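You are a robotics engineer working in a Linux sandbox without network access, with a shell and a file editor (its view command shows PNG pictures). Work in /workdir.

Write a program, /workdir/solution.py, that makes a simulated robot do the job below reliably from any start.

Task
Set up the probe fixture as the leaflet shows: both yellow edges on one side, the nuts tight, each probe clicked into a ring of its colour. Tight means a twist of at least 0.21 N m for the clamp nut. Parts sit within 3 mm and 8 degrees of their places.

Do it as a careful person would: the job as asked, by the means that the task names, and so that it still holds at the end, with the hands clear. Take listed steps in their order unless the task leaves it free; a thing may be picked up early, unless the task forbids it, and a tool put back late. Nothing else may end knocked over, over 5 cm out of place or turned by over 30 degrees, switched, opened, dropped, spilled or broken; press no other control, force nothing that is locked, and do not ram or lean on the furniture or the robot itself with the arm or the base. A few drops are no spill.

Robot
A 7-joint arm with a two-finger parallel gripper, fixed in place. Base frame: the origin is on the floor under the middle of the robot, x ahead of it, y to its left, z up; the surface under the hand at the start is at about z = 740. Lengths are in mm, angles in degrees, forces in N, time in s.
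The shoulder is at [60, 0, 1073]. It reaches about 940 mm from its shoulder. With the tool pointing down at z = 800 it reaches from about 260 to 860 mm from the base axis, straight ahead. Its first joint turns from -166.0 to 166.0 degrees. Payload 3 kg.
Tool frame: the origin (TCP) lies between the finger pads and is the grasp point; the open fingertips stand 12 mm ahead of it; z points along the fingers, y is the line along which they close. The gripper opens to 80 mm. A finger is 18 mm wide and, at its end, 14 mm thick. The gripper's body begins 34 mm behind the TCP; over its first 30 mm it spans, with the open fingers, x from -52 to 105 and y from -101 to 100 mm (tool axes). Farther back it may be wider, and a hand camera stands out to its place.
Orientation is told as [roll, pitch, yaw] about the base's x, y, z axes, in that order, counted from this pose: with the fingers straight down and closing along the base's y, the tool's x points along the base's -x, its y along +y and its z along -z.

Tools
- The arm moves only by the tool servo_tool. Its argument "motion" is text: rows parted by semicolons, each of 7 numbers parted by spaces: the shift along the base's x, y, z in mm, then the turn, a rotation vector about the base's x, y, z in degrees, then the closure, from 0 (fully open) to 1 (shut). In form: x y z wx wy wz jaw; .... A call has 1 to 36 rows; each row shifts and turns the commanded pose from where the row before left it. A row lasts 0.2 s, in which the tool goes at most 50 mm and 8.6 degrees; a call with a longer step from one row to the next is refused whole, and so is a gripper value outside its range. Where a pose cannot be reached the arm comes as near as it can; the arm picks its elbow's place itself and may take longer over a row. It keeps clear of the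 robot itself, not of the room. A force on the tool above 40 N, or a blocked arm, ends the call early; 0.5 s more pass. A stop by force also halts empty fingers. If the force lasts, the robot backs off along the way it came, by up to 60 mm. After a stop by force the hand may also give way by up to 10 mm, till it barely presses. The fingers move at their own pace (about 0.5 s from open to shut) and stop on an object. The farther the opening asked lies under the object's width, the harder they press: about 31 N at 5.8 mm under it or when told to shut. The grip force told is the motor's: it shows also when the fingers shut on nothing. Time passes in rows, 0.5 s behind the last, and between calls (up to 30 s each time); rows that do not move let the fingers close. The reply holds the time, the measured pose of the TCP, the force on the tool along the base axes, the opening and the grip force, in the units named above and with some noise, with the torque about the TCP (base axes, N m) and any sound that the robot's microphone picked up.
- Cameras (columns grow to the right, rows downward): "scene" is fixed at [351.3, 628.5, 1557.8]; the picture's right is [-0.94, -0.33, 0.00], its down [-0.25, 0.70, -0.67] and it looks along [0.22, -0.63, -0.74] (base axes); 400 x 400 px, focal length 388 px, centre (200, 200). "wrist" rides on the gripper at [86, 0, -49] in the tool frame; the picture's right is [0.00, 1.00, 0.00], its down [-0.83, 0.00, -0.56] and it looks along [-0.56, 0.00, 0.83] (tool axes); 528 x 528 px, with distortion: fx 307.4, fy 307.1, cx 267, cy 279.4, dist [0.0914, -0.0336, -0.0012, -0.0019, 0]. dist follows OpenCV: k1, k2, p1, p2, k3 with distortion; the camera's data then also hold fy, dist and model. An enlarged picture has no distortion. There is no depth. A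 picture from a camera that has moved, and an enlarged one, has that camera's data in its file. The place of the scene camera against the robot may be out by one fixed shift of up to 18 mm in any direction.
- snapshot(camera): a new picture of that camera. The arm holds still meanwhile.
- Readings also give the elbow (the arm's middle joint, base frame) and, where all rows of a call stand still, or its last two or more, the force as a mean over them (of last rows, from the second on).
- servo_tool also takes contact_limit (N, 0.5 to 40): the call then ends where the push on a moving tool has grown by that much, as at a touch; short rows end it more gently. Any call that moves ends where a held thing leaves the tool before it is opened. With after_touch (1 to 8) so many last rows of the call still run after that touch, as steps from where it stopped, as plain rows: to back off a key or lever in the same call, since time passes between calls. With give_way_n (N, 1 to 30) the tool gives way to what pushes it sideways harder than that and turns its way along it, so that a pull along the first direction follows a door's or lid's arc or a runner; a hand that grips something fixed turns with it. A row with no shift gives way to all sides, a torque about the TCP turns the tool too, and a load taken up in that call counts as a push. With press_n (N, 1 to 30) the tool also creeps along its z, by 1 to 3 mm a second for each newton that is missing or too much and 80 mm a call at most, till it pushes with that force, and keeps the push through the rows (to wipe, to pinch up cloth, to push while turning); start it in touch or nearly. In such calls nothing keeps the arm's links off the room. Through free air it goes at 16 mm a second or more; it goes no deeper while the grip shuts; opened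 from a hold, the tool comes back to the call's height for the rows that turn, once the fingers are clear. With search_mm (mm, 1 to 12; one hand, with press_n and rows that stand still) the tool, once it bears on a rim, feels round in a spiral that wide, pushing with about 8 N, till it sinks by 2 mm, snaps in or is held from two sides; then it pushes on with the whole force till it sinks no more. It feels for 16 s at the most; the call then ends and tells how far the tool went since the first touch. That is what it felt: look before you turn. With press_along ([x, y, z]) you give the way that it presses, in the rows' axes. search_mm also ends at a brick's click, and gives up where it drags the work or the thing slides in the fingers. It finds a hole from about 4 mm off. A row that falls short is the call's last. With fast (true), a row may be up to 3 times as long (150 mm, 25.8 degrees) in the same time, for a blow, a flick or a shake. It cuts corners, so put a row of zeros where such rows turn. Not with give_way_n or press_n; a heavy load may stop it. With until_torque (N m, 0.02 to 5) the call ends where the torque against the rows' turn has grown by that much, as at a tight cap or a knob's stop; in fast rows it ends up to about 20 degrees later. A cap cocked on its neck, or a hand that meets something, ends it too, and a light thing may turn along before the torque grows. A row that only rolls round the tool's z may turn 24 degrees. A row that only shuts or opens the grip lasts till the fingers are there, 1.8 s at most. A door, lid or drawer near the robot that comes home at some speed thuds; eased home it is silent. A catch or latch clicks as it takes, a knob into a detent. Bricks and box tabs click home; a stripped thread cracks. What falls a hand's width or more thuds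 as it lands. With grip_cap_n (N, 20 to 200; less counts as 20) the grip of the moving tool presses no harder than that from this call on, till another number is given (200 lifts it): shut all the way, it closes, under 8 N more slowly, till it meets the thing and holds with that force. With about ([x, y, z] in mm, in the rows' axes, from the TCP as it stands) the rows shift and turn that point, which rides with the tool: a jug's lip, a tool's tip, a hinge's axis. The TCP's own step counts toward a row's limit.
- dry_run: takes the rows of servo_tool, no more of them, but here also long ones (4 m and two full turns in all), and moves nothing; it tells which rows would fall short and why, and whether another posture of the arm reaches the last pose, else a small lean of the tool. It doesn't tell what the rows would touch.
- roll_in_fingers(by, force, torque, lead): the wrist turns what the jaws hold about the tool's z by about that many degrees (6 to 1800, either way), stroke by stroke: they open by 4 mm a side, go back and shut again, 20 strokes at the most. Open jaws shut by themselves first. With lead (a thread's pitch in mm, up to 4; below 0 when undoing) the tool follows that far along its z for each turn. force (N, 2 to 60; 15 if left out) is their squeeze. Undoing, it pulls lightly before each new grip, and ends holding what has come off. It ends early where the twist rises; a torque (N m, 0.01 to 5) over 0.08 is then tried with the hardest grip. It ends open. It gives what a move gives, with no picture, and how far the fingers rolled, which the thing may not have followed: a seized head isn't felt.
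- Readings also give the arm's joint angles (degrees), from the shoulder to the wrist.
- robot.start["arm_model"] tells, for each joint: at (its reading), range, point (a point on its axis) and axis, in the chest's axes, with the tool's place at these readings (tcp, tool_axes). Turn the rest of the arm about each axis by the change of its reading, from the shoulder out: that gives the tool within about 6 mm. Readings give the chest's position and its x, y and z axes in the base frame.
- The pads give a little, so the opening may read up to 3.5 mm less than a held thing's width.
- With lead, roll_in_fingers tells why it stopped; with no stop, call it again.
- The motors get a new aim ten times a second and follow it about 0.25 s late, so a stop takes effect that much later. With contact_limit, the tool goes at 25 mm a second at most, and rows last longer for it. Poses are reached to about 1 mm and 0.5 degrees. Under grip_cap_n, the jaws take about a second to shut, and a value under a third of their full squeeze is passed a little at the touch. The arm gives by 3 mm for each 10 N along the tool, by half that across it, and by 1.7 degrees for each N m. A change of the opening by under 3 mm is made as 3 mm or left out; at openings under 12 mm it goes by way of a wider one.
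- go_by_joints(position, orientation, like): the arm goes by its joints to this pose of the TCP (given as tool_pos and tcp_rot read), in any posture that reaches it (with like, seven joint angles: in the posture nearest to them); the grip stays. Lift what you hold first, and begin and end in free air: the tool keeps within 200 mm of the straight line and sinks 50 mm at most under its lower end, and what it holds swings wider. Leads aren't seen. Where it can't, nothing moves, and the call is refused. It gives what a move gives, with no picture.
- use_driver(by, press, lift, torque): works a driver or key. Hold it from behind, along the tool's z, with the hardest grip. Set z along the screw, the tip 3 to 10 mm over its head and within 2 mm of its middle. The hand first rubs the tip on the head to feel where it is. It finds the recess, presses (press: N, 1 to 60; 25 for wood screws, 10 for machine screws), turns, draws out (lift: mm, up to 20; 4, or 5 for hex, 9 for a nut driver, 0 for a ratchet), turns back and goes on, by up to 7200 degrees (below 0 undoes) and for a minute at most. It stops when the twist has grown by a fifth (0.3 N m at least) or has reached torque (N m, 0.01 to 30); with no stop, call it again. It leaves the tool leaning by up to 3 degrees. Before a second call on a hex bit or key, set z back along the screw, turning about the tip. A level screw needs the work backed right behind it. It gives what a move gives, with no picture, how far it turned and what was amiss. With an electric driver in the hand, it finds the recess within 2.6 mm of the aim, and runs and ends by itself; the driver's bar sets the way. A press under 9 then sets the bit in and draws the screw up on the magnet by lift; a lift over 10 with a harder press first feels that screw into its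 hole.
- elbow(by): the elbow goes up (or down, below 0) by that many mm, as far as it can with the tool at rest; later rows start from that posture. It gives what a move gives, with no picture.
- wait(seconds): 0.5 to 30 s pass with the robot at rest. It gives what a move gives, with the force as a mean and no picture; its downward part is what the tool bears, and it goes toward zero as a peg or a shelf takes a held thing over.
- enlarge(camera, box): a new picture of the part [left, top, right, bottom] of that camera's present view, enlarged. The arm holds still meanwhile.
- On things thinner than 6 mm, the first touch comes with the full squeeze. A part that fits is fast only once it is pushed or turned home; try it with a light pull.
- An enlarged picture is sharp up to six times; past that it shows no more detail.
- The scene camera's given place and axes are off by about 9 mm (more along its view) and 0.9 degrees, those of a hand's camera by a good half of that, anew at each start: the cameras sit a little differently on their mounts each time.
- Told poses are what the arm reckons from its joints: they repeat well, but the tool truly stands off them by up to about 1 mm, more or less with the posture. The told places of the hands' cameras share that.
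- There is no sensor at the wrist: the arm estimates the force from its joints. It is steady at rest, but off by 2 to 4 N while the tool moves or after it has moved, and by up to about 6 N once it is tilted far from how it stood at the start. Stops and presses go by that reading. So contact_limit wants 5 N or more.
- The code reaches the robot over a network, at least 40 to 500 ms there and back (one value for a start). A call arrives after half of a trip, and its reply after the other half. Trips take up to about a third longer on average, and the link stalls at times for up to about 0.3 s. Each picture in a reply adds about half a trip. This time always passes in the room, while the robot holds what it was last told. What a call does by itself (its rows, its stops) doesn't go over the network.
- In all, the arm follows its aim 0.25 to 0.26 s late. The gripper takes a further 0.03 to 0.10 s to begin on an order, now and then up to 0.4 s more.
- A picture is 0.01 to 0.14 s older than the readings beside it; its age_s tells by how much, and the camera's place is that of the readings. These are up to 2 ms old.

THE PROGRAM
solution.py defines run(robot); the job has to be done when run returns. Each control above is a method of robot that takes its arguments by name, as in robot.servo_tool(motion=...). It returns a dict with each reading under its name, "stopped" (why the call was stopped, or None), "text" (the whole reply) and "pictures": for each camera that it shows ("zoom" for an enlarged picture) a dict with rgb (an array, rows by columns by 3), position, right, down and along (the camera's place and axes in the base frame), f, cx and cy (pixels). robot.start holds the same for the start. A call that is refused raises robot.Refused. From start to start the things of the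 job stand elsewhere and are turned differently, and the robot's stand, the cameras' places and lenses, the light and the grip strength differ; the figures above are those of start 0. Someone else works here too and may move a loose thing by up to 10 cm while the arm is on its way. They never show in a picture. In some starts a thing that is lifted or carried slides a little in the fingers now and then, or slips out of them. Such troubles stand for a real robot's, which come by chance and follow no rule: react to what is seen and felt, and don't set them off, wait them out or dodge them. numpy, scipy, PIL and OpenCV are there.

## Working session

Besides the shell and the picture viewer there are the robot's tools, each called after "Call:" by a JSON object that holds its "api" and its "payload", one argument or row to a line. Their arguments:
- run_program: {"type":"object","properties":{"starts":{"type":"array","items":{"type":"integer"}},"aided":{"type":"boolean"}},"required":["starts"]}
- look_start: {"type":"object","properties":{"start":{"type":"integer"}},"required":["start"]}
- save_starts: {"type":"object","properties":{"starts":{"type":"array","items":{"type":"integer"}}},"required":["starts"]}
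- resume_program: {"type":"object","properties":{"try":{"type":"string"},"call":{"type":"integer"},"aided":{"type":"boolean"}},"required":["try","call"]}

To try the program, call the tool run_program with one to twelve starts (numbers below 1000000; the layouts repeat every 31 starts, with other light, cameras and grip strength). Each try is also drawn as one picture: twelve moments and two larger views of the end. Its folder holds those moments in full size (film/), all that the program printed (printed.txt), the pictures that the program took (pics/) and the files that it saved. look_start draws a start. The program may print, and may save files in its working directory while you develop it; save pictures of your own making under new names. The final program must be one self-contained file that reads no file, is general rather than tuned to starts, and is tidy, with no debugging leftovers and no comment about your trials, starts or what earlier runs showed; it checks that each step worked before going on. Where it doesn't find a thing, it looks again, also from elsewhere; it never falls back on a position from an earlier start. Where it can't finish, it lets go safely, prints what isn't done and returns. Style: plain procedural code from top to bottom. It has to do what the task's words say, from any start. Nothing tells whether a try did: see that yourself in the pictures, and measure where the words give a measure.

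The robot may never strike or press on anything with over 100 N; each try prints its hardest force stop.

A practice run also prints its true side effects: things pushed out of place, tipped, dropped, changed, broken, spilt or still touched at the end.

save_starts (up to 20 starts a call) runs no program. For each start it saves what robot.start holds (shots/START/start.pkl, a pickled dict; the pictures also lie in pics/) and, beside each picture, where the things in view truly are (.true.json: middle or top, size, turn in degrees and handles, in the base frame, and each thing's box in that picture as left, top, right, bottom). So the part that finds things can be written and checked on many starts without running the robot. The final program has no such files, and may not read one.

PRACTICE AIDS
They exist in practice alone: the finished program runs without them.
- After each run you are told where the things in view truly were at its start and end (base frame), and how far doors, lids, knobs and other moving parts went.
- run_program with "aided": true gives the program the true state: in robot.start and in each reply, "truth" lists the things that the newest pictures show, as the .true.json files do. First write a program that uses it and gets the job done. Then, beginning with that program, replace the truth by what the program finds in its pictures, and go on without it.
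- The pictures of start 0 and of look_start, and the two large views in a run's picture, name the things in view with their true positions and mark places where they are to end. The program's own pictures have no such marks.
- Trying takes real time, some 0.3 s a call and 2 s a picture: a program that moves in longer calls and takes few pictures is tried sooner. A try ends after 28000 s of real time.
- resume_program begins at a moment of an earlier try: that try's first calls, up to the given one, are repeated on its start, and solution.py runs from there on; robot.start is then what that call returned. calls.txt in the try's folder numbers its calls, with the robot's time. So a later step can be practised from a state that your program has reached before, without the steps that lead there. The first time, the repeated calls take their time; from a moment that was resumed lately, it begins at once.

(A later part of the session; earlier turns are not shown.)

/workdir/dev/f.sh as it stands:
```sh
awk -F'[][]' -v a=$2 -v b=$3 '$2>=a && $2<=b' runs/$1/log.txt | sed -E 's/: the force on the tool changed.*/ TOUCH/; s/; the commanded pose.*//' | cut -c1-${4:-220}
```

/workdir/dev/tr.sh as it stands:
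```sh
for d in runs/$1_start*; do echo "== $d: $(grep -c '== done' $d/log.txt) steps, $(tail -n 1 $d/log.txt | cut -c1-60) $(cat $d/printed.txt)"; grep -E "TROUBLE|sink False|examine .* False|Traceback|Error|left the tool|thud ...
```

Call:
{"api": "run_program", "payload": {
  "starts": [310,312,313,314,315,322,324,327,328,329,331,333],
  "aided": true
}}

```text
start 310: the program ran to its end; ended at 1690 s after 784 calls; force stops 0; side effects: none; picture: runs/045_start310/film.png
truly, at the start (base frame, mm): nest jaw middle [602.0, 363.0, 758.0], turned -69.0 degrees; spacer tube middle [794.0, 156.0, 775.0], turned 150.0 degrees; nest jaw middle [476.0, 248.0, 750.0], turned 28.0 degrees; spacer tube middle [512.0, 393.0, 775.0], turned 112.0 degrees; master unit middle [631.0, 218.0, 777.0], turned 1.0 degrees; probe plate middle [767.0, 297.0, 765.0], turned -87.0 degrees; clamp nut middle [731.0, -201.0, 753.0], turned 25.0 degrees; clamp nut middle [671.0, -239.0, 756.0], turned 159.0 degrees; brown probe middle [598.0, -314.0, 754.0], turned -33.0 degrees; black probe middle [563.0, -189.0, 746.0], turned -43.0 degrees; grey probe middle [543.0, -389.0, 754.0], turned 94.0 degrees; brown probe middle [560.0, -355.0, 754.0], turned -14.0 degrees; black probe middle [783.0, -394.0, 754.0], turned 52.0 degrees; grey probe middle [606.0, -414.0, 754.0], turned -1.0 degrees; red probe middle [665.0, -317.0, 754.0], turned -43.0 degrees; blue probe middle [565.0, -290.0, 754.0], turned 84.0 degrees
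truly, at the end (base frame, mm): nest jaw middle [619.0, 24.0, 764.0], turned 90.0 degrees; spacer tube middle [618.0, -110.0, 789.0], turned -180.0 degrees; nest jaw middle [619.0, -71.0, 764.0], turned -90.0 degrees; spacer tube middle [618.0, 62.0, 789.0], turned 23.0 degrees; master unit middle [619.0, -23.0, 783.0], turned -90.0 degrees; probe plate middle [619.0, -24.0, 829.0], turned -90.0 degrees; clamp nut middle [619.0, -110.0, 842.0], turned -139.0 degrees; clamp nut middle [618.0, 62.0, 842.0], turned 13.0 degrees; brown probe middle [601.0, 9.0, 837.0], turned -121.0 degrees; black probe middle [619.0, 9.0, 837.0], turned -151.0 degrees; grey probe middle [637.0, -57.0, 837.0], turned -44.0 degrees; brown probe middle [601.0, -57.0, 837.0], turned -107.0 degrees; black probe middle [619.0, -57.0, 837.0], turned -164.0 degrees; grey probe middle [637.0, 9.0, 837.0], turned 1.0 degrees; red probe middle [605.0, -24.0, 837.0], turned -15.0 degrees; blue probe middle [633.0, -24.0, 837.0], turned -15.0 degrees

start 312: the program ran to its end; ended at 1911 s after 748 calls; force stops 1, the hardest at 40 N; side effects: none; picture: runs/045_start312/film.png
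truly, at the start (base frame, mm): nest jaw middle [532.0, 438.0, 758.0], turned 120.0 degrees; spacer tube middle [810.0, 369.0, 775.0], turned -169.0 degrees; nest jaw middle [481.0, 350.0, 750.0], turned 135.0 degrees; spacer tube middle [694.0, 429.0, 783.0], turned -24.0 degrees; master unit middle [620.0, 344.0, 777.0], turned 170.0 degrees; probe plate middle [755.0, 385.0, 765.0], turned -90.0 degrees; clamp nut middle [762.0, -211.0, 756.0], turned 23.0 degrees; clamp nut middle [776.0, -333.0, 756.0], turned -178.0 degrees; brown probe middle [545.0, -209.0, 754.0], turned -23.0 degrees; black probe middle [580.0, -126.0, 754.0], turned -68.0 degrees; grey probe middle [660.0, -274.0, 754.0], turned -55.0 degrees; brown probe middle [594.0, -272.0, 754.0], turned 39.0 degrees; black probe middle [754.0, -278.0, 754.0], turned 64.0 degrees; grey probe middle [602.0, -227.0, 754.0], turned 77.0 degrees; red probe middle [552.0, -246.0, 754.0], turned -20.0 degrees; blue probe middle [544.0, -326.0, 754.0], turned -47.0 degrees
truly, at the end (base frame, mm): nest jaw middle [604.0, 21.0, 764.0], turned -95.0 degrees; spacer tube middle [600.0, -17.0, 789.0], turned 81.0 degrees; nest jaw middle [613.0, 116.0, 764.0], turned 85.0 degrees; spacer tube middle [616.0, 154.0, 789.0], turned 61.0 degrees; master unit middle [608.0, 69.0, 783.0], turned 85.0 degrees; probe plate middle [608.0, 69.0, 829.0], turned -95.0 degrees; clamp nut middle [601.0, -18.0, 842.0], turned -164.0 degrees; clamp nut middle [616.0, 154.0, 842.0], turned -68.0 degrees; brown probe middle [593.0, 103.0, 838.0], turned 121.0 degrees; black probe middle [605.0, 36.0, 837.0], turned -134.0 degrees; grey probe middle [629.0, 100.0, 837.0], turned 1.0 degrees; brown probe middle [587.0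, 38.0, 837.0], turned -132.0 degrees; black probe middle [611.0, 102.0, 837.0], turned -121.0 degrees; grey probe middle [623.0, 34.0, 837.0], turned -59.0 degrees; red probe middle [594.0, 70.0, 837.0], turned -15.0 degrees; blue probe middle [622.0, 68.0, 837.0], turned -15.0 degrees

start 313: the program ran to its end; ended at 1699 s after 794 calls; force stops 0; side effects: none; picture: runs/045_start313/film.png
truly, at the start (base frame, mm): nest jaw middle [576.0, 419.0, 758.0], turned -90.0 degrees; spacer tube middle [767.0, 81.0, 775.0], turned -127.0 degrees; nest jaw middle [499.0, 300.0, 755.0], turned 140.0 degrees; spacer tube middle [663.0, 417.0, 783.0], turned -106.0 degrees; master unit middle [640.0, 248.0, 777.0], turned -35.0 degrees; probe plate middle [752.0, 348.0, 765.0], turned -87.0 degrees; clamp nut middle [721.0, -156.0, 749.0], turned -80.0 degrees; clamp nut middle [749.0, -247.0, 756.0], turned 131.0 degrees; brown probe middle [573.0, -275.0, 754.0], turned 53.0 degrees; black probe middle [462.0, -131.0, 746.0], turned 159.0 degrees; grey probe middle [637.0, -271.0, 754.0], turned 66.0 degrees; brown probe middle [620.0, -302.0, 754.0], turned 121.0 degrees; black probe middle [683.0, -232.0, 754.0], turned 98.0 degrees; grey probe middle [497.0, -388.0, 746.0], turned 158.0 degrees; red probe middle [597.0, -358.0, 754.0], turned 1.0 degrees; blue probe middle [645.0, -337.0, 754.0], turned 124.0 degrees
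truly, at the end (base frame, mm): nest jaw middle [617.0, 72.0, 764.0], turned 90.0 degrees; spacer tube middle [617.0, -61.0, 789.0], turned -97.0 degrees; nest jaw middle [618.0, -23.0, 764.0], turned -90.0 degrees; spacer tube middle [617.0, 110.0, 789.0], turned 83.0 degrees; master unit middle [618.0, 25.0, 783.0], turned -90.0 degrees; probe plate middle [617.0, 25.0, 829.0], turned -90.0 degrees; clamp nut middle [617.0, -62.0, 842.0], turned 55.0 degrees; clamp nut middle [617.0, 110.0, 842.0], turned -93.0 degrees; brown probe middle [599.0, 58.0, 837.0], turned 46.0 degrees; black probe middle [617.0, -8.0, 837.0], turned -166.0 degrees; grey probe middle [635.0, 58.0, 837.0], turned -30.0 degrees; brown probe middle [599.0, -8.0, 837.0], turned -119.0 degrees; black probe middle [617.0, 58.0, 837.0], turned -151.0 degrees; grey probe middle [635.0, -8.0, 837.0], turned -75.0 degrees; red probe middle [603.0, 25.0, 837.0], turned -14.0 degrees; blue probe middle [631.0, 25.0, 837.0], turned 16.0 degrees

start 314: the program ran to its end; ended at 1738 s after 699 calls; force stops 0; side effects: none; picture: runs/045_start314/film.png
truly, at the start (base frame, mm): nest jaw middle [110.0, 774.0, 758.0], turned -46.0 degrees; spacer tube middle [204.0, 852.0, 783.0], turned -119.0 degrees; nest jaw middle [159.0, 727.0, 758.0], turned -40.0 degrees; spacer tube middle [357.0, 721.0, 775.0], turned 46.0 degrees; master unit middle [268.0, 674.0, 777.0], turned -70.0 degrees; probe plate middle [286.0, 847.0, 765.0], turned -43.0 degrees; clamp nut middle [787.0, 400.0, 756.0], turned 74.0 degrees; clamp nut middle [674.0, 444.0, 756.0], turned -151.0 degrees; brown probe middle [660.0, 355.0, 754.0], turned 17.0 degrees; black probe middle [451.0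, 375.0, 746.0], turned 121.0 degrees; grey probe middle [622.0, 310.0, 754.0], turned 86.0 degrees; brown probe middle [638.0, 210.0, 754.0], turned 13.0 degrees; black probe middle [754.0, 279.0, 754.0], turned 30.0 degrees; grey probe middle [619.0, 246.0, 754.0], turned 139.0 degrees; red probe middle [659.0, 269.0, 754.0], turned 64.0 degrees; blue probe middle [699.0, 312.0, 754.0], turned 87.0 degrees
truly, at the end (base frame, mm): nest jaw middle [453.0, 493.0, 764.0], turned -45.0 degrees; spacer tube middle [357.0, 586.0, 789.0], turned -150.0 degrees; nest jaw middle [385.0, 560.0, 764.0], turned 135.0 degrees; spacer tube middle [480.0, 466.0, 789.0], turned 67.0 degrees; master unit middle [419.0, 526.0, 783.0], turned -45.0 degrees; probe plate middle [419.0, 525.0, 829.0], turned -45.0 degrees; clamp nut middle [358.0, 586.0, 842.0], turned -128.0 degrees; clamp nut middle [480.0, 465.0, 842.0], turned 116.0 degrees; brown probe middle [429.0, 489.0, 837.0], turned -75.0 degrees; black probe middle [442.0, 502.0, 837.0], turned -135.0 degrees; grey probe middle [455.0, 514.0, 837.0], turned 13.0 degrees; brown probe middle [383.0, 535.0, 837.0], turned -109.0 degrees; black probe middle [395.0, 548.0, 837.0], turned -75.0 degrees; grey probe middle [408.0, 561.0, 837.0], turned -29.0 degrees; red probe middle [409.0, 515.0, 837.0], turned -120.0 degrees; blue probe middle [429.0, 535.0, 837.0], turned 14.0 degrees

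start 315: the program ran to its end; ended at 1713 s after 748 calls; force stops 0; side effects: none; picture: runs/045_start315/film.png
truly, at the start (base frame, mm): nest jaw middle [476.0, 244.0, 750.0], turned -14.0 degrees; spacer tube middle [698.0, 324.0, 783.0], turned 111.0 degrees; nest jaw middle [596.0, 256.0, 758.0], turned 11.0 degrees; spacer tube middle [779.0, 105.0, 775.0], turned 74.0 degrees; master unit middle [617.0, 146.0, 777.0], turned 144.0 degrees; probe plate middle [755.0, 235.0, 765.0], turned -90.0 degrees; clamp nut middle [686.0, -268.0, 756.0], turned 26.0 degrees; clamp nut middle [764.0, -447.0, 756.0], turned 34.0 degrees; brown probe middle [580.0, -370.0, 754.0], turned 83.0 degrees; black probe middle [440.0, -242.0, 746.0], turned -62.0 degrees; grey probe middle [558.0, -423.0, 754.0], turned 15.0 degrees; brown probe middle [605.0, -445.0, 754.0], turned -28.0 degrees; black probe middle [791.0, -250.0, 746.0], turned -76.0 degrees; grey probe middle [661.0, -483.0, 754.0], turned 87.0 degrees; red probe middle [658.0, -360.0, 754.0], turned -40.0 degrees; blue probe middle [666.0, -422.0, 754.0], turned 88.0 degrees
truly, at the end (base frame, mm): nest jaw middle [617.0, -122.0, 764.0], turned -91.0 degrees; spacer tube middle [618.0, 11.0, 789.0], turned 21.0 degrees; nest jaw middle [618.0, -27.0, 764.0], turned 89.0 degrees; spacer tube middle [616.0, -161.0, 789.0], turned -180.0 degrees; master unit middle [618.0, -75.0, 783.0], turned 90.0 degrees; probe plate middle [617.0, -74.0, 829.0], turned -91.0 degrees; clamp nut middle [616.0, -161.0, 842.0], turned -30.0 degrees; clamp nut middle [618.0, 11.0, 842.0], turned 22.0 degrees; brown probe middle [599.0, -107.0, 837.0], turned -165.0 degrees; black probe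 middle [618.0, -41.0, 837.0], turned -137.0 degrees; grey probe middle [635.0, -107.0, 837.0], turned -45.0 degrees; brown probe middle [600.0, -41.0, 837.0], turned -165.0 degrees; black probe middle [617.0, -107.0, 837.0], turned -165.0 degrees; grey probe middle [636.0, -41.0, 837.0], turned 0.0 degrees; red probe middle [603.0, -74.0, 837.0], turned -16.0 degrees; blue probe middle [631.0, -74.0, 837.0], turned 14.0 degrees

start 322: the program ran to its end; ended at 1832 s after 783 calls; force stops 0; side effects: none; picture: runs/045_start322/film.png
truly, at the start (base frame, mm): nest jaw middle [57.0, 733.0, 757.0], turned -39.0 degrees; spacer tube middle [163.0, 840.0, 783.0], turned 138.0 degrees; nest jaw middle [163.0, 729.0, 758.0], turned -39.0 degrees; spacer tube middle [207.0, 836.0, 783.0], turned 32.0 degrees; master unit middle [247.0, 699.0, 777.0], turned 46.0 degrees; probe plate middle [286.0, 851.0, 765.0], turned -42.0 degrees; clamp nut middle [799.0, 284.0, 749.0], turned 142.0 degrees; clamp nut middle [659.0, 528.0, 753.0], turned -136.0 degrees; brown probe middle [662.0, 342.0, 754.0], turned -7.0 degrees; black probe middle [390.0, 272.0, 746.0], turned 159.0 degrees; grey probe middle [695.0, 272.0, 754.0], turned 108.0 degrees; brown probe middle [648.0, 218.0, 754.0], turned 145.0 degrees; black probe middle [633.0, 400.0, 754.0], turned 75.0 degrees; grey probe middle [619.0, 303.0, 754.0], turned 129.0 degrees; red probe middle [681.0, 248.0, 754.0], turned 36.0 degrees; blue probe middle [629.0, 234.0, 754.0], turned 86.0 degrees
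truly, at the end (base frame, mm): nest jaw middle [451.0, 493.0, 764.0], turned -45.0 degrees; spacer tube middle [478.0, 466.0, 789.0], turned -131.0 degrees; nest jaw middle [384.0, 559.0, 764.0], turned 135.0 degrees; spacer tube middle [356.0, 586.0, 789.0], turned -25.0 degrees; master unit middle [417.0, 526.0, 783.0], turned 136.0 degrees; probe plate middle [418.0, 526.0, 829.0], turned -45.0 degrees; clamp nut middle [356.0, 587.0, 842.0], turned -170.0 degrees; clamp nut middle [478.0, 466.0, 842.0], turned -33.0 degrees; brown probe middle [381.0, 536.0, 837.0], turned -74.0 degrees; black probe middle [394.0, 549.0, 837.0], turned -84.0 degrees; grey probe middle [407.0, 562.0, 837.0], turned -30.0 degrees; brown probe middle [428.0, 490.0, 837.0], turned -76.0 degrees; black probe middle [441.0, 503.0, 837.0], turned -90.0 degrees; grey probe middle [454.0, 515.0, 837.0], turned 15.0 degrees; red probe middle [408.0, 516.0, 837.0], turned -150.0 degrees; blue probe middle [427.0, 536.0, 837.0], turned 16.0 degrees

start 324: the program ran to its end; ended at 1506 s after 699 calls; force stops 0; side effects: none; picture: runs/045_start324/film.png
truly, at the start (base frame, mm): nest jaw middle [474.0, 452.0, 750.0], turned 45.0 degrees; spacer tube middle [649.0, 565.0, 775.0], turned 173.0 degrees; nest jaw middle [580.0, 474.0, 758.0], turned -15.0 degrees; spacer tube middle [681.0, 513.0, 783.0], turned 41.0 degrees; master unit middle [668.0, 411.0, 777.0], turned 1.0 degrees; probe plate middle [755.0, 435.0, 765.0], turned -90.0 degrees; clamp nut middle [779.0, -215.0, 756.0], turned 42.0 degrees; clamp nut middle [797.0, -106.0, 756.0], turned 172.0 degrees; brown probe middle [674.0, -283.0, 754.0], turned 27.0 degrees; black probe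 middle [443.0, -30.0, 746.0], turned -53.0 degrees; grey probe middle [672.0, -151.0, 754.0], turned 80.0 degrees; brown probe middle [545.0, -183.0, 754.0], turned 23.0 degrees; black probe middle [770.0, -314.0, 748.0], turned -83.0 degrees; grey probe middle [603.0, -218.0, 754.0], turned 19.0 degrees; red probe middle [652.0, -210.0, 754.0], turned -40.0 degrees; blue probe middle [575.0, -136.0, 754.0], turned 86.0 degrees
truly, at the end (base frame, mm): nest jaw middle [619.0, 76.0, 764.0], turned -90.0 degrees; spacer tube middle [618.0, 39.0, 789.0], turned 23.0 degrees; nest jaw middle [619.0, 172.0, 764.0], turned 89.0 degrees; spacer tube middle [620.0, 211.0, 789.0], turned 24.0 degrees; master unit middle [619.0, 123.0, 783.0], turned -90.0 degrees; probe plate middle [619.0, 125.0, 829.0], turned -90.0 degrees; clamp nut middle [619.0, 210.0, 842.0], turned 72.0 degrees; clamp nut middle [618.0, 38.0, 842.0], turned -91.0 degrees; brown probe middle [600.0, 92.0, 837.0], turned -121.0 degrees; black probe middle [618.0, 92.0, 837.0], turned -151.0 degrees; grey probe middle [637.0, 157.0, 837.0], turned -44.0 degrees; brown probe middle [601.0, 158.0, 837.0], turned -169.0 degrees; black probe middle [619.0, 158.0, 837.0], turned -126.0 degrees; grey probe middle [636.0, 91.0, 837.0], turned -29.0 degrees; red probe middle [605.0, 125.0, 837.0], turned 15.0 degrees; blue probe middle [633.0, 124.0, 837.0], turned -14.0 degrees

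start 327: the program ran to its end; ended at 1787 s after 746 calls; force stops 0; side effects: none; picture: runs/045_start327/film.png
truly, at the start (base frame, mm): nest jaw middle [540.0, 472.0, 758.0], turned -154.0 degrees; spacer tube middle [660.0, 367.0, 783.0], turned -157.0 degrees; nest jaw middle [527.0, 379.0, 758.0], turned 107.0 degrees; spacer tube middle [681.0, 450.0, 783.0], turned -39.0 degrees; master unit middle [660.0, 235.0, 774.0], turned -7.0 degrees; probe plate middle [763.0, 375.0, 765.0], turned -90.0 degrees; clamp nut middle [808.0, -238.0, 748.0], turned -151.0 degrees; clamp nut middle [742.0, -230.0, 756.0], turned 57.0 degrees; brown probe middle [645.0, -192.0, 754.0], turned 13.0 degrees; black probe middle [579.0, -78.0, 746.0], turned 146.0 degrees; grey probe middle [596.0, -310.0, 754.0], turned 74.0 degrees; brown probe middle [617.0, -249.0, 754.0], turned -67.0 degrees; black probe middle [774.0, -121.0, 754.0], turned -60.0 degrees; grey probe middle [596.0, -186.0, 754.0], turned 26.0 degrees; red probe middle [539.0, -271.0, 754.0], turned -17.0 degrees; blue probe middle [564.0, -189.0, 754.0], turned -89.0 degrees
truly, at the end (base frame, mm): nest jaw middle [618.0, 123.0, 764.0], turned 90.0 degrees; spacer tube middle [617.0, 162.0, 789.0], turned 132.0 degrees; nest jaw middle [617.0, 28.0, 764.0], turned -90.0 degrees; spacer tube middle [617.0, -10.0, 789.0], turned 96.0 degrees; master unit middle [618.0, 75.0, 783.0], turned -90.0 degrees; probe plate middle [617.0, 76.0, 829.0], turned -90.0 degrees; clamp nut middle [617.0, -10.0, 842.0], turned -48.0 degrees; clamp nut middle [618.0, 162.0, 842.0], turned 73.0 degrees; brown probe middle [599.0, 43.0, 837.0], turned -121.0 degrees; black probe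 middle [617.0, 43.0, 837.0], turned -50.0 degrees; grey probe middle [635.0, 108.0, 837.0], turned 15.0 degrees; brown probe middle [599.0, 109.0, 837.0], turned -90.0 degrees; black probe middle [617.0, 109.0, 837.0], turned -150.0 degrees; grey probe middle [635.0, 42.0, 837.0], turned -1.0 degrees; red probe middle [603.0, 76.0, 837.0], turned 18.0 degrees; blue probe middle [631.0, 75.0, 837.0], turned -14.0 degrees

start 328: the program ran to its end; ended at 1769 s after 750 calls; force stops 0; side effects: none; picture: runs/045_start328/film.png
truly, at the start (base frame, mm): nest jaw middle [200.0, 675.0, 758.0], turned -41.0 degrees; spacer tube middle [132.0, 718.0, 775.0], turned 59.0 degrees; nest jaw middle [224.0, 565.0, 755.0], turned -130.0 degrees; spacer tube middle [226.0, 737.0, 783.0], turned -71.0 degrees; master unit middle [333.0, 655.0, 777.0], turned 30.0 degrees; probe plate middle [369.0, 762.0, 765.0], turned -38.0 degrees; clamp nut middle [730.0, 400.0, 756.0], turned 96.0 degrees; clamp nut middle [811.0, 220.0, 756.0], turned -170.0 degrees; brown probe middle [764.0, 156.0, 754.0], turned 26.0 degrees; black probe middle [566.0, 234.0, 749.0], turned 137.0 degrees; grey probe middle [709.0, 162.0, 754.0], turned 105.0 degrees; brown probe middle [740.0, 127.0, 754.0], turned 67.0 degrees; black probe middle [857.0, 307.0, 754.0], turned 83.0 degrees; grey probe middle [761.0, 257.0, 754.0], turned 114.0 degrees; red probe middle [721.0, 288.0, 754.0], turned 84.0 degrees; blue probe middle [790.0, 174.0, 754.0], turned 102.0 degrees
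truly, at the end (base frame, mm): nest jaw middle [458.0, 489.0, 764.0], turned 135.0 degrees; spacer tube middle [552.0, 395.0, 789.0], turned -17.0 degrees; nest jaw middle [525.0, 422.0, 764.0], turned -45.0 degrees; spacer tube middle [430.0, 517.0, 789.0], turned 4.0 degrees; master unit middle [492.0, 455.0, 783.0], turned -45.0 degrees; probe plate middle [491.0, 457.0, 829.0], turned -45.0 degrees; clamp nut middle [552.0, 395.0, 842.0], turned 1.0 degrees; clamp nut middle [430.0, 517.0, 842.0], turned -91.0 degrees; brown probe middle [501.0, 421.0, 837.0], turned -75.0 degrees; black probe middle [514.0, 433.0, 837.0], turned -86.0 degrees; grey probe middle [527.0, 446.0, 837.0], turned -32.0 degrees; brown probe middle [455.0, 468.0, 837.0], turned -79.0 degrees; black probe middle [468.0, 480.0, 837.0], turned -107.0 degrees; grey probe middle [480.0, 493.0, 837.0], turned 3.0 degrees; red probe middle [481.0, 447.0, 837.0], turned -122.0 degrees; blue probe middle [501.0, 467.0, 837.0], turned 14.0 degrees

start 329: the program ran to its end; ended at 1864 s after 733 calls; force stops 1, the hardest at 40 N; side effects: none; picture: runs/045_start329/film.png
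truly, at the start (base frame, mm): nest jaw middle [51.0, 705.0, 754.0], turned -116.0 degrees; spacer tube middle [249.0, 765.0, 783.0], turned -124.0 degrees; nest jaw middle [174.0, 691.0, 758.0], turned 13.0 degrees; spacer tube middle [89.0, 788.0, 783.0], turned -112.0 degrees; master unit middle [293.0, 665.0, 776.0], turned -53.0 degrees; probe plate middle [280.0, 847.0, 765.0], turned -42.0 degrees; clamp nut middle [762.0, 305.0, 756.0], turned 177.0 degrees; clamp nut middle [787.0, 360.0, 756.0], turned -124.0 degrees; brown probe middle [672.0, 349.0, 754.0], turned 114.0 degrees; black probe middle [454.0, 337.0, 746.0], turned 92.0 degrees; grey probe middle [696.0, 269.0, 754.0], turned 130.0 degrees; brown probe middle [687.0, 229.0, 754.0], turned -147.0 degrees; black probe middle [653.0, 380.0, 754.0], turned 131.0 degrees; grey probe middle [644.0, 249.0, 754.0], turned 126.0 degrees; red probe middle [642.0, 313.0, 754.0], turned -8.0 degrees; blue probe middle [594.0, 249.0, 754.0], turned 162.0 degrees
truly, at the end (base frame, mm): nest jaw middle [453.0, 491.0, 764.0], turned -46.0 degrees; spacer tube middle [360.0, 587.0, 789.0], turned 158.0 degrees; nest jaw middle [387.0, 559.0, 764.0], turned 134.0 degrees; spacer tube middle [480.0, 464.0, 789.0], turned -113.0 degrees; master unit middle [420.0, 525.0, 783.0], turned 134.0 degrees; probe plate middle [420.0, 526.0, 829.0], turned -46.0 degrees; clamp nut middle [360.0, 586.0, 842.0], turned 90.0 degrees; clamp nut middle [480.0, 463.0, 842.0], turned -72.0 degrees; brown probe middle [430.0, 490.0, 837.0], turned -105.0 degrees; black probe middle [397.0, 549.0, 837.0], turned -94.0 degrees; grey probe middle [410.0, 562.0, 837.0], turned 0.0 degrees; brown probe middle [384.0,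 537.0, 837.0], turned -105.0 degrees; black probe middle [443.0, 502.0, 837.0], turned -75.0 degrees; grey probe middle [456.0, 515.0, 837.0], turned 15.0 degrees; red probe middle [410.0, 516.0, 837.0], turned -86.0 degrees; blue probe middle [430.0, 535.0, 837.0], turned -73.0 degrees

start 331: the program ran to its end; ended at 2059 s after 923 calls; force stops 0; side effects: none; picture: runs/045_start331/film.png
truly, at the start (base frame, mm): nest jaw middle [496.0, 482.0, 754.0], turned -131.0 degrees; spacer tube middle [843.0, 322.0, 748.0], turned -84.0 degrees; nest jaw middle [512.0, 355.0, 757.0], turned -53.0 degrees; spacer tube middle [697.0, 437.0, 783.0], turned -64.0 degrees; master unit middle [637.0, 291.0, 777.0], turned -58.0 degrees; probe plate middle [755.0, 385.0, 765.0], turned -90.0 degrees; clamp nut middle [758.0, -222.0, 756.0], turned 1.0 degrees; clamp nut middle [745.0, -366.0, 751.0], turned 173.0 degrees; brown probe middle [675.0, -210.0, 754.0], turned 88.0 degrees; black probe middle [532.0, -68.0, 746.0], turned -93.0 degrees; grey probe middle [611.0, -235.0, 754.0], turned 3.0 degrees; brown probe middle [559.0, -329.0, 754.0], turned 70.0 degrees; black probe middle [719.0, -147.0, 754.0], turned -8.0 degrees; grey probe middle [630.0, -347.0, 754.0], turned -67.0 degrees; red probe middle [608.0, -271.0, 754.0], turned 138.0 degrees; blue probe middle [637.0, -290.0, 754.0], turned 55.0 degrees
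truly, at the end (base frame, mm): nest jaw middle [619.0, 123.0, 764.0], turned 90.0 degrees; spacer tube middle [619.0, -10.0, 789.0], turned -142.0 degrees; nest jaw middle [619.0, 27.0, 764.0], turned -90.0 degrees; spacer tube middle [620.0, 161.0, 789.0], turned -77.0 degrees; master unit middle [619.0, 75.0, 783.0], turned 90.0 degrees; probe plate middle [619.0, 75.0, 829.0], turned -90.0 degrees; clamp nut middle [619.0, 161.0, 842.0], turned 149.0 degrees; clamp nut middle [620.0, -11.0, 842.0], turned -61.0 degrees; brown probe middle [602.0, 108.0, 837.0], turned -150.0 degrees; black probe middle [620.0, 108.0, 837.0], turned -112.0 degrees; grey probe middle [637.0, 42.0, 837.0], turned 0.0 degrees; brown probe middle [601.0, 42.0, 837.0], turned -150.0 degrees; black probe middle [619.0, 42.0, 837.0], turned -136.0 degrees; grey probe middle [638.0, 108.0, 837.0], turned 106.0 degrees; red probe middle [605.0, 75.0, 837.0], turned 15.0 degrees; blue probe middle [633.0, 75.0, 837.0], turned -157.0 degrees

start 333: the program ran to its end; ended at 1684 s after 759 calls; force stops 1, the hardest at 40 N; side effects: none; picture: runs/045_start333/film.png
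truly, at the start (base frame, mm): nest jaw middle [490.0, 319.0, 755.0], turned 167.0 degrees; spacer tube middle [620.0, 383.0, 783.0], turned -19.0 degrees; nest jaw middle [570.0, 340.0, 758.0], turned -95.0 degrees; spacer tube middle [688.0, 335.0, 783.0], turned -24.0 degrees; master unit middle [637.0, 236.0, 777.0], turned -52.0 degrees; probe plate middle [740.0, 306.0, 765.0], turned -98.0 degrees; clamp nut middle [775.0, -254.0, 756.0], turned 74.0 degrees; clamp nut middle [784.0, -382.0, 756.0], turned 88.0 degrees; brown probe middle [629.0, -437.0, 754.0], turned 32.0 degrees; black probe middle [597.0, -209.0, 749.0], turned 158.0 degrees; grey probe middle [547.0, -335.0, 754.0], turned 93.0 degrees; brown probe middle [553.0, -288.0, 754.0], turned 0.0 degrees; black probe middle [709.0, -192.0, 746.0], turned 83.0 degrees; grey probe middle [557.0, -437.0, 754.0], turned -107.0 degrees; red probe middle [661.0, -298.0, 754.0], turned -27.0 degrees; blue probe middle [663.0, -402.0, 754.0], turned 25.0 degrees
truly, at the end (base frame, mm): nest jaw middle [618.0, -71.0, 764.0], turned -90.0 degrees; spacer tube middle [618.0, -110.0, 789.0], turned 7.0 degrees; nest jaw middle [618.0, 24.0, 764.0], turned 90.0 degrees; spacer tube middle [617.0, 62.0, 789.0], turned -146.0 degrees; master unit middle [618.0, -23.0, 783.0], turned -90.0 degrees; probe plate middle [617.0, -23.0, 829.0], turned -90.0 degrees; clamp nut middle [617.0, -109.0, 842.0], turned -51.0 degrees; clamp nut middle [617.0, 63.0, 842.0], turned -152.0 degrees; brown probe middle [599.0, 10.0, 837.0], turned -105.0 degrees; black probe middle [617.0, -56.0, 837.0], turned 167.0 degrees; grey probe middle [635.0, 10.0, 837.0], turned -30.0 degrees; brown probe middle [599.0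, -56.0, 837.0], turned -150.0 degrees; black probe middle [617.0, 10.0, 837.0], turned -45.0 degrees; grey probe middle [635.0, -56.0, 837.0], turned 133.0 degrees; red probe middle [603.0, -23.0, 837.0], turned 16.0 degrees; blue probe middle [631.0, -23.0, 837.0], turned 17.0 degrees
```

```bash
cd /workdir; bash dev/tr.sh 045; grep -h "passed its limit" runs/045_*/log.txt | cut -c1-150
```

```text
== runs/045_start310: 17 steps, [784] memory 561 
[64] TROUBLE in pick the jaw is no longer where it was
[74] examine jaw None False 0.81 [-276.1 -136.1   -0.1]
== runs/045_start312: 17 steps, [748] memory 561 
[288] TROUBLE in screw_on the nut does not get tight
[307] TROUBLE in pick the fingers did not keep the nut
[595] TROUBLE in pick the probe is no longer where it was
[605] examine probe brown False 0.83 [324.3   1.   13.7]
== runs/045_start313: 17 steps, [794] memory 561 
[45] TROUBLE in pick the jaw is no longer where it was
[81] examine jaw None False 0.82 [-280.7 -126.1    4.9]
[108]  sink False left 2.1 off [0.33 1.11]
[479]    servo_tool {} z 919.0 F [3.2, 0.5, 1.2] w 0.0 heard: thud | stopped in row 13: the held thing left the tool
[479] TROUBLE in travel the arm did not get to its pose
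[494] examine probe brown False 0.44 [ 39.7 -15.6 138.7]
[530]  sink False left 8.4 off [ 0.7  -0.16]
== runs/045_start314: 17 steps, [699] memory 561 
== runs/045_start315: 17 steps, [748] memory 561 
[141] TROUBLE in line_up the tube has slipped
== runs/045_start322: 17 steps, [783] memory 561 
== runs/045_start324: 17 steps, [699] memory 561 
[66]    servo_tool {} z 901.1 F [-0.1, -0.1, -3.3] w 0.0 heard: thud | stopped in row 26: the held thing left the tool
[66] TROUBLE in travel the arm did not get to its pose
[373]    servo_tool {} z 880.0 F [0.5, 0.6, -1.6] w 0.0 heard: thud | stopped in row 12: the held thing left the tool
[373] TROUBLE in travel the arm did not get to its pose
[388] examine probe black False 0.33 [ 38.6  -2.7 138.8]
== runs/045_start327: 17 steps, [746] memory 561 
[128]    servo_tool {} z 938.9 F [0.8, -0.6, -0.7] w 0.0 stopped in row 4: the held thing left the tool
[128] TROUBLE in travel the arm did not get to its pose
[243] TROUBLE in pick the nut is no longer where it was
[253] examine nut None False 0.86 [303.1 125.    7.7]
[380]  sink False left 5.9 off [-0.71  0.07]
[722]  sink False left 4.5 off [-0.26 -0.32]
== runs/045_start328: 17 steps, [750] memory 561 
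[500]    servo_tool {} z 837.3 F [0.0, -1.1, -0.2] w 0.0 heard: thud | stopped in row 15: the held thing left the tool
[500] TROUBLE in travel the arm did not get to its pose
== runs/045_start329: 17 steps, [733] memory 561 
[241] TROUBLE in pick the nut is no longer where it was
[266]  sink False left 6.3 off [-0.01  1.53]
[305] examine nut None False 0.84 [378.2 141.3   8.4]
== runs/045_start331: 17 steps, [923] memory 561 
[50]    servo_tool {} z 794.1 F [1.3, -1.1, 0.3] w 23.5 stopped in row 3: the held thing left the tool
[50] TROUBLE in pick the fingers did not keep the jaw
[75] TROUBLE in pick the jaw is no longer where it was
[85] examine jaw None False 0.85 [-276.5 -100.2    8.5]
[698] TROUBLE in pick the fingers met something beside the probe
[719] TROUBLE in pick the fingers met something beside the probe
[740] TROUBLE in pick the fingers met something beside the probe
[761] TROUBLE in pick the fingers met something beside the probe
[785] TROUBLE in fetch the hand cannot get at the probe
[803]    servo_tool {} z 879.6 F [-0.6, -0.7, 1.1] w 0.0 heard: thud | stopped in row 7: the held thing left the tool
[803] TROUBLE in travel the arm did not get to its pose
== runs/045_start333: 17 steps, [759] memory 561 
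[173] TROUBLE in confirm the tube does not sit in its place
[303]  sink False left 8.9 off [-0.59  0.37]
[501]  sink False left 10.0 off [0.38 0.39]
[667]  sink False left 10.6 off [ 0.33 -0.2 ]
[674]  sink False left 9.1 off [0.17 0.06]
[678]  sink False left 9.3 off [0.17 0.16]
[684]  sink False left 9.3 off [0.32 0.36]
[307]    servo_tool {} z 869.0 F [0.1, -0.3, -0.4] w 0.0 stops so far: 1, the hardest at 40 N | stopped in row 3: the force on the tool passed its lim
[450]    servo_tool {} z 753.5 F [-0.9, -0.8, -1.1] w 21.6 mean force: [-1.76, -2.26, 4.31] | stops so far: 1, the hardest at 40 N | stopped in row 1:
[589]    servo_tool {} z 753.1 F [-1.9, 2.2, 0.5] w 22.0 mean force: [0.66, 0.65, 5.44] | stops so far: 1, the hardest at 40 N | stopped in row 1: the
```

```bash
cd /workdir && grep -nE "follow_fixture|== done|snap|passed its" runs/045_start312/log.txt | sed -E 's/: the force on the tool changed.*/ TOUCH/' | cut -c1-170
```

```text
9:[33] == done bearings
41:[63]  fit follow_fixture base 0.8 d [-0.64  0.35 -0.35] w [0. 0. 0.]
47:[63] == done jaw
82:[93]  fit follow_fixture base 0.74 d [ 0.6   0.09 -0.09] w [ 0.   0.  -0.1]
88:[93] == done jaw
104:[119]  fit follow_fixture base 0.89 d [-0.09 -0.67 -0.14] w [0.  0.  0.1]
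110:[119] == done unit
126:[146]  fit follow_fixture base 0.9 d [-0.44  0.06 -0.16] w [ 0.   0.  -0.1]
132:[146] == done tube
162:[177]  fit follow_fixture base 0.78 d [ 0.65 -0.8   0.15] w [ 0.  0. -0.]
168:[177] == done tube
186:[203]  fit follow_fixture base 0.75 d [-0.25  0.71 -0.15] w [0.  0.  0.2]
192:[203] == done plate
218:[243]  fit follow_fixture plate 0.98 d [-1.97  2.93  0.13] w [0.  0.  0.4]
224:[243] == done nut
255:[292]  fit follow_fixture plate 0.43 d [-5.15 -5.75 -0.01] w [ 0.   0.  -1.5]
262:[307]    servo_tool {} z 869.0 F [0.1, -0.3, -0.4] w 0.0 stops so far: 1, the hardest at 40 N | stopped in row 3: the force on the tool passed its limit at 40 N (the 
267:[326]  fit follow_fixture plate 0.97 d [-7.97 -7.38  0.08] w [ 0.   0.  -4.3]
277:[351]  fit follow_fixture plate 0.98 d [-2.64 -1.42  0.2 ] w [ 0.   0.  -1.3]
283:[351] == done nut
299:[374]    servo_tool {'contact_limit': 24.0} z 853.9 F [-2.1, -1.4, 19.1] w 10.8 heard: snap | stops so far: 1, the hardest at 40 N
301:[381]  fit follow_fixture plate 0.99 d [ 0.03 -0.01 -0.04] w [ 0.   0.  -0.1]
307:[381] == done grey
345:[425]    servo_tool {'contact_limit': 24.0} z 853.6 F [-2.8, -0.1, 22.4] w 10.8 heard: snap | stops so far: 1, the hardest at 40 N
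347:[432]  fit follow_fixture plate 0.96 d [-0.89 -0.54 -0.24] w [0.  0.  0.1]
353:[432] == done black
379:[478]    servo_tool {'contact_limit': 24.0} z 854.0 F [-1.6, -1.0, 3.4] w 10.8 heard: snap | stops so far: 1, the hardest at 40 N | stopped in row 9 TOUCH
381:[485]  fit follow_fixture plate 0.93 d [-0.02  1.13 -0.4 ] w [ 0.   0.  -0.1]
387:[485] == done brown
413:[527]    servo_tool {'contact_limit': 24.0} z 852.7 F [-4.1, 0.6, 23.3] w 10.8 heard: snap | stops so far: 1, the hardest at 40 N
415:[534]  fit follow_fixture plate 0.99 d [ 1.25 -0.97  0.05] w [ 0.  0. -0.]
421:[534] == done grey
464:[578]    servo_tool {'contact_limit': 24.0} z 856.6 F [-2.4, -0.6, 25.5] w 10.8 heard: snap | stops so far: 1, the hardest at 40 N
466:[585]  fit follow_fixture plate 0.97 d [-1.1   0.39 -0.31] w [0.  0.  0.1]
472:[585] == done black
480:[599]  fit follow_fixture plate 0.8 d [ 1.05 -0.05  0.02] w [ 0.  0. -0.]
522:[651]    servo_tool {'contact_limit': 24.0} z 853.0 F [-3.6, 1.8, 5.9] w 10.8 heard: snap | stops so far: 1, the hardest at 40 N | stopped in row 9 TOUCH
524:[658]  fit follow_fixture plate 0.91 d [-1.21  0.02 -0.31] w [0. 0. 0.]
530:[658] == done brown
547:[682]    servo_tool {'contact_limit': 24.0} z 853.5 F [-2.4, -0.5, 23.6] w 10.8 heard: snap | stops so far: 1, the hardest at 40 N
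549:[689]  fit follow_fixture plate 0.98 d [ 1.06 -0.33 -0.04] w [ 0.   0.  -0.1]
555:[689] == done blue
583:[742]    servo_tool {'contact_limit': 24.0} z 873.1 F [-3.8, 0.8, 21.9] w 0.0 heard: snap | stops so far: 1, the hardest at 40 N
584:[747]  fit follow_fixture plate 0.82 d [ 0.16  0.27 -0.01] w [0. 0. 0.]
590:[747] == done red
```

```bash
cd /workdir && bash dev/f.sh 045_start312 244 351 230; bash dev/f.sh 045_start312 470 485 200;  bash dev/f.sh 045_start312 645 658 200
```

```text
[249]  board [0.4 0.  0. ] 1.0
[249] examine nut None True 0.87 [290.3 141.5   9.3] z[0.01 0.   1.  ] yaw89.8
[249] pick nut cost 0.61 w 28 spare 9 hand [290.4 141.5  26.5] z[-0.01 -0.   -1.  ] yaw-0.4 ->  [ 86.   -0.  111.2] z[-0.  0. -1.] yaw-150.4
[252]  fit confirm nut 0.99 d [ 0.13 -0.07 -0.03] w [-0.1 -0.  -0. ]
[252]  fit confirm nut 0.99 d [ 0.13 -0.07 -0.03] w [-0.1 -0.  -0. ]
[255]  settle [-0.53 -0.39 -0.91] [ 0.42 -0.12 -0.08]
[256]    servo_tool {'contact_limit': 8} z 768.3 F [0.0, 0.5, 1.8] w 40.4 
[258]  picked w 25.6 F [-1.1, 0.7, -0.8] 27.4
[261]  fit measure_grip nut 0.9 d [-0.59  0.01  0.08] w [ 0.1  0.3 -0. ]
[261]  guide plate [-0.14 -0.16  0.09] 0.97
[262]  settle [ 0.04  0.21 -0.55] [-0.2  -0.15 -0.38]
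[263]    servo_tool {'contact_limit': 8} z 863.7 F [-1.2, 1.4, 1.6] w 25.6 
[264]    servo_tool {'contact_limit': 8} z 860.5 F [-1.1, 1.3, 2.2] w 25.6 stopped in row 2 TOUCH
[264]  sink True left 0.2 off [ 0.14 -0.89]
[264]  inserted, left 0.24
[271]  settle [-0.66 -0.2  -0.04] [-0.13 -0.18  0.12]
[272]    servo_tool {'contact_limit': 8} z 853.2 F [-0.5, 0.3, 2.1] w 42.4 
[273]  settle [ 0.34 -0.   -0.04] [0.2  0.25 0.  ]
[274]    roll_in_fingers {'by': 900, 'force': 15, 'torque': 0.35, 'lead': 1.25} z 848.8 F [-0.7, 0.0, 0.5] w 40.8 mean force: [-0.56, 0.06, 0.44] | fingers rolled: 900.0 | strokes: 6
[275]  settle [-0.06 -0.1  -0.74] [0.21 0.25 0.  ]
[276]    roll_in_fingers {'by': 900, 'force': 15, 'torque': 0.35, 'lead': 1.25} z 847.9 F [-1.1, 0.7, -0.2] w 40.6 mean force: [-1.05, 0.66, -0.21] | fingers rolled: 900.0 | strokes: 6
[279]  settle [-0.36  0.1  -0.14] [ 0.   -0.21 -0.1 ]
[280]    roll_in_fingers {'by': 900, 'force': 15, 'torque': 0.35, 'lead': 1.25} z 850.4 F [-1.4, 0.5, 1.5] w 40.6 mean force: [-1.02, 0.44, 1.39] | fingers rolled: 373.0 | strokes: 5 | stopped: the twist at the wrist rose to the t
[281]  settle [ 0.04  0.2  -0.34] [ 0.09 -0.19  0.  ]
[282]    roll_in_fingers {'by': 900, 'force': 15, 'torque': 0.35, 'lead': 1.25} z 856.6 F [-1.5, -0.2, 2.3] w 40.4 mean force: [-1.14, 0.06, 1.61] | fingers rolled: 900.0 | strokes: 7
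[283]  settle [0.24 0.1  0.06] [-0.29 -0.02  0.  ]
[284]    roll_in_fingers {'by': 900, 'force': 15, 'torque': 0.35, 'lead': 1.25} z 858.2 F [0.9, 0.2, 0.9] w 41.0 mean force: [0.19, -0.37, 0.79] | fingers rolled: 821.0 | strokes: 7
[286]  settle [ 0.04 -0.3  -0.34] [-0.18 -0.25 -0.  ]
[287]    roll_in_fingers {'by': 900, 'force': 15, 'torque': 0.35, 'lead': 1.25} z 851.4 F [-0.5, 0.6, 1.5] w 0.0 mean force: [-0.48, 0.62, 1.56] | fingers rolled: 77.0 | strokes: 2 | stopped: the grip shut on nothing
[288] TROUBLE in screw_on the nut does not get tight hand [ 72.5  -1.9 150.2] z[-0.    0.01 -1.  ] yaw-29.1 [8.2, 16.8, -7.7, 125.9, 4.0, 37.2, -63.7]
[292]  fit follow_fixture plate 0.43 d [-5.15 -5.75 -0.01] w [ 0.   0.  -1.5]
[298] examine nut None True 0.76 [ 92.8 -12.1  94. ] z[-0.    0.01  1.  ] yaw118.1
[298] pick nut cost 0.61 w 28 spare 5.2 hand [ 92.8 -12.  111.2] z[ 0.   -0.01 -1.  ] yaw-75.4 ->  [ 86.   -0.  111.2] z[-0.  0. -1.] yaw44.6
[301]  fit confirm nut 0.94 d [-0.23  0.22  0.01] w [-0. -0.  0.]
[301]  fit confirm nut 0.94 d [-0.23  0.21  0.01] w [-0. -0.  0.]
[304]  settle [ 0.69  0.32 -0.29] [0.17 0.06 0.17]
[305]    servo_tool {'contact_limit': 8} z 852.3 F [0.5, 1.7, 2.9] w 36.0 
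[307]    servo_tool {} z 869.0 F [0.1, -0.3, -0.4] w 0.0 stops so far: 1, the hardest at 40 N | stopped in row 3: the force on the tool passed its limit at 40 N (the readings are from after the stop)
[307] TROUBLE in pick the fingers did not keep the nut hand [ 92.  -12.6 128.2] z[ 0.01 -0.01 -1.  ] yaw-75.4 [5.7, 18.2, -7.1, 127.7, 2.7, 34.7, -18.3]
[313] survey [ 92. -13.   0.] 160 nut grey:81 black:78 grey:75 black:67 red:66 blue:65 brown:65 brown:64
[316] survey [ 0.  0. 94.] 130 nut grey:81 black:78 grey:75 black:67 red:66 blue:65 brown:65 brown:64 nut:72
[322] examine nut None True 0.74 [ 94.2 -13.6  94. ] z[-0.01 -0.    1.  ] yaw151.1
[326]  fit follow_fixture plate 0.97 d [-7.97 -7.38  0.08] w [ 0.   0.  -4.3]
[332] examine nut None True 0.73 [87.1  0.6 93.7] z[-0. -0.  1.] yaw-82.7
[334]  settle [-0.08  0.36  0.05] [0.11 0.06 0.07]
[335]    servo_tool {'contact_limit': 8} z 853.5 F [0.6, 0.9, 1.0] w 42.0 stops so far: 1, the hardest at 40 N
[338]  settle [-0.48  0.76 -0.35] [ 0.11  0.06 -0.  ]
[339]    roll_in_fingers {'by': 900, 'force': 15, 'torque': 0.35, 'lead': 1.25} z 853.7 F [-0.4, -0.7, 1.0] w 42.4 mean force: [-0.55, -0.71, 1.06] | stops so far: 1, the hardest at 40 N | fingers rolled: 195.0 | strokes: 4 | stop
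[342]  settle [ 0.52 -0.34  0.75] [ 0.3  -0.01  0.  ]
[343]    roll_in_fingers {'by': 900, 'force': 15, 'torque': 0.35, 'lead': 1.25} z 856.6 F [0.2, 0.8, 0.9] w 40.0 mean force: [0.11, 0.79, 1.15] | stops so far: 1, the hardest at 40 N | fingers rolled: 779.0 | strokes: 7
[344]  settle [ 0.22 -0.14  0.35] [ 0.02 -0.3  -0.  ]
[345]    roll_in_fingers {'by': 900, 'force': 15, 'torque': 0.35, 'lead': 1.25} z 853.1 F [0.2, 0.6, 0.8] w 42.4 mean force: [-0.26, 0.2, 0.9] | stops so far: 1, the hardest at 40 N | fingers rolled: 108.0 | strokes: 3 | stopped: 
[351]  fit follow_fixture plate 0.98 d [-2.64 -1.42  0.2 ] w [ 0.   0.  -1.3]
[351]  fit confirm nut 0.98 d [ 0.24 -0.44 -0.23] w [ 0.1 -0.3  0. ]
[351]  fit confirm nut 0.99 d [ 0.37 -0.45 -4.02] w [ 0.1 -0.3  0. ]
[351]  fit confirm nut 0.34 d [-0.09 -0.37  2.35] w [-0.1 -0.2 -0. ]
[351]  fit confirm nut 0.34 d [ 0.11 -0.4  -1.23] w [-0.1 -0.1 -0. ]
[351]  confirmed nut [86. -0. 94.] z[0. 0. 1.] yaw5.2 cpu 136 real 1543 t 1237.7
[351] == done nut
[471]  fit measure_grip probe 0.97 d [-0.13 -0.01  1.66] w [ 0.1 -1.9 -0. ]
[471]  guide plate [ 0.13  0.39 -0.96] 0.92
[475]  settle [-0.46  0.07  0.29] [-0.2  -0.15 -0.13]
[476]    servo_tool {'contact_limit': 8} z 868.2 F [-0.3, -1.9, 5.4] w 10.8 stops so far: 1, the hardest at 40 N
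[477]    servo_tool {'contact_limit': 8} z 862.8 F [-1.7, -1.1, 5.1] w 10.8 stops so far: 1, the hardest at 40 N
[477]  sink True left -1.7 off [ 0.24 -0.13]
[477]  inserted, left -2.7
[478]    servo_tool {'contact_limit': 24.0} z 854.0 F [-1.6, -1.0, 3.4] w 10.8 heard: snap | stops so far: 1, the hardest at 40 N | stopped in row 9 TOUCH
[479]    servo_tool {'contact_limit': 8} z 854.1 F [-3.6, 0.6, 3.6] w 10.8 stops so far: 1, the hardest at 40 N
[485]  fit follow_fixture plate 0.93 d [-0.02  1.13 -0.4 ] w [ 0.   0.  -0.1]
[485]  fit confirm probe 0.93 d [0.1  0.03 0.25] w [-0.   0.1  0. ]
[485]  fit confirm probe 0.93 d [-0.02  0.19 -3.35] w [-0.2  0.  -0. ]
[485]  fit confirm probe 0.47 d [0.21 0.08 1.34] w [ 0.2  0.8 -0. ]
[485]  fit confirm probe 0.41 d [0.19 0.08 1.13] w [-0.   0.4 -0. ]
[485]  confirmed probe [-33. -18.  75.] z[0. 0. 1.] yaw5.3 cpu 175 real 1806 t 1452.7
[485] == done brown
[647]  fit measure_grip probe 0.94 d [ 0.45 -0.04 -0.26] w [ 0.2 -0.4 -0. ]
[647]  guide plate [-0.29  0.29 -0.78] 0.84
[648]  settle [-0.2   0.22  0.11] [ 0.15  0.03 -0.27]
[649]    servo_tool {'contact_limit': 8} z 866.2 F [-2.9, 2.8, 4.8] w 10.8 stops so far: 1, the hardest at 40 N
[650]    servo_tool {'contact_limit': 8} z 859.7 F [-5.6, 0.8, 4.7] w 10.8 stops so far: 1, the hardest at 40 N
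[650]  sink True left -2.9 off [-0.6  -0.48]
[650]  inserted, left -3.66
[651]    servo_tool {'contact_limit': 24.0} z 853.0 F [-3.6, 1.8, 5.9] w 10.8 heard: snap | stops so far: 1, the hardest at 40 N | stopped in row 9 TOUCH
[652]    servo_tool {'contact_limit': 8} z 853.0 F [-3.5, 2.0, 5.3] w 10.8 stops so far: 1, the hardest at 40 N
[658]  fit follow_fixture plate 0.91 d [-1.21  0.02 -0.31] w [0. 0. 0.]
[658]  fit confirm probe 0.84 d [0.03 0.01 0.32] w [ 0.2 -0.2 -0. ]
[658]  fit confirm probe 0.84 d [-0.14 -0.09 -3.27] w [ 0.3 -0.4  0. ]
[658]  fit confirm probe 0.49 d [-0.05  0.   -1.14] w [-0.7 -0.  -0. ]
[658]  fit confirm probe 0.43 d [0.02 0.11 0.46] w [-1.  -0.3 -0. ]
[658]  confirmed probe [ 33. -18.  75.] z[0. 0. 1.] yaw5.2 cpu 247 real 2181 t 1760.8
[658] == done brown
```

```bash
cd /workdir && for d in runs/045_start*; do echo "$(basename $d) $(grep ' picked w' $d/log.txt | awk '{print $NF}' | sort -n | tail -1): $(grep roll_in $d/log.txt | sed -E 's/^\[([0-9]+)\].*rolled: ([0-9.]+) \| strokes: ([0-9]+)(.*)/\1=\2(\3)\4/; s/ \| stopped.*/!/; s/\.0\(/(/' | tr '\n' ' ')"; done
```

```text
045_start310 33.6: 256=900(6) 259=900(6) 263=396(4)! 267=506(5)! 345=900(6) 347=900(6) 351=386(4)! 353=285(4)! 
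045_start312 27.5: 231=900(6) 234=900(6) 236=394(5)! 238=766(9)! 274=900(6) 276=900(6) 280=373(5)! 282=900(7) 284=821(7) 287=77(2)! 339=195(4)! 343=779(7) 345=108(3)! 
045_start313 30.7: 276=900(7) 280=900(7) 284=407(5)! 288=228(4)! 325=900(6) 329=900(6) 332=375(4)! 334=396(6)! 
045_start314 31.5: 282=900(6) 285=900(6) 289=900(6) 293=467(5)! 297=116(3)! 330=900(6) 332=900(6) 334=388(5)! 335=344(7)! 
045_start315 31.5: 298=900(6) 300=900(6) 302=395(4)! 306=717(7)! 342=900(6) 344=900(7) 346=393(5)! 349=766(7)! 
045_start322 33.7: 291=900(6) 295=900(6) 297=376(4)! 299=367(8) 303=525(8)! 380=900(6) 383=900(6) 385=366(4)! 389=513(5)! 
045_start324 38.5: 250=900(6) 252=900(6) 256=369(5)! 257=334(5)! 293=900(6) 295=900(6) 297=738(6)! 301=358(5)! 
045_start327 41.5: 285=900(6) 287=900(6) 290=385(4)! 292=827(9)! 322=900(6) 324=900(6) 327=475(5)! 331=202(4)! 
045_start328 35.7: 274=900(6) 278=900(6) 280=386(4)! 282=358(4)! 318=900(6) 322=900(6) 326=517(5)! 330=243(4)! 
045_start329 30.9: 286=900(6) 289=900(6) 291=544(5)! 294=200(3)! 336=900(6) 340=900(6) 344=584(7)! 348=738(9)! 
045_start331 40.5: 298=900(6) 300=900(6) 304=379(4)! 308=92(3)! 361=900(6) 365=900(6) 369=361(4)! 371=1(2)! 
045_start333 26.3: 267=900(6) 270=900(6) 273=395(4)! 274=450(7)! 321=900(6) 323=900(6) 327=379(5)! 329=302(4)! 
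```

```bash
cd /workdir && cat > solution.py <<'E'
import numpy as np
def run(robot):
    p0=np.array(robot.start['tool_pos']); p0[2]=852.5; r=robot.start
    def home(r):
        d=p0-r['tool_pos']
        return robot.servo_tool(motion=f'{d[0]:.2f} {d[1]:.2f} {d[2]:.2f} 0 0 0 0.47')
    for force in (25,40,15):
        out=[]
        for k in range(6):
            home(r); r=robot.roll_in_fingers(by=-80, force=60, torque=2, lead=-1.25); u=r['text'].split('rolled: ')[1].split('\n')[0]
            home(r); r=robot.roll_in_fingers(by=500, force=force, torque=0.35, lead=1.25)
            out.append(u+'/'+r['text'].split('rolled: ')[1].replace('\nstrokes: ','(').split('\n')[0]+')'+('!' if r['stopped'] else ''))
        print(force,out,r['tool_pos'],r['stopped'])
    for k in range(3):
        home(r); r=robot.roll_in_fingers(by=12, force=60, torque=0.45, lead=1.25); print(r['text'].split('\n')[-3:][1:], r['gripper_width'])
E
```

```text
(no output)
```

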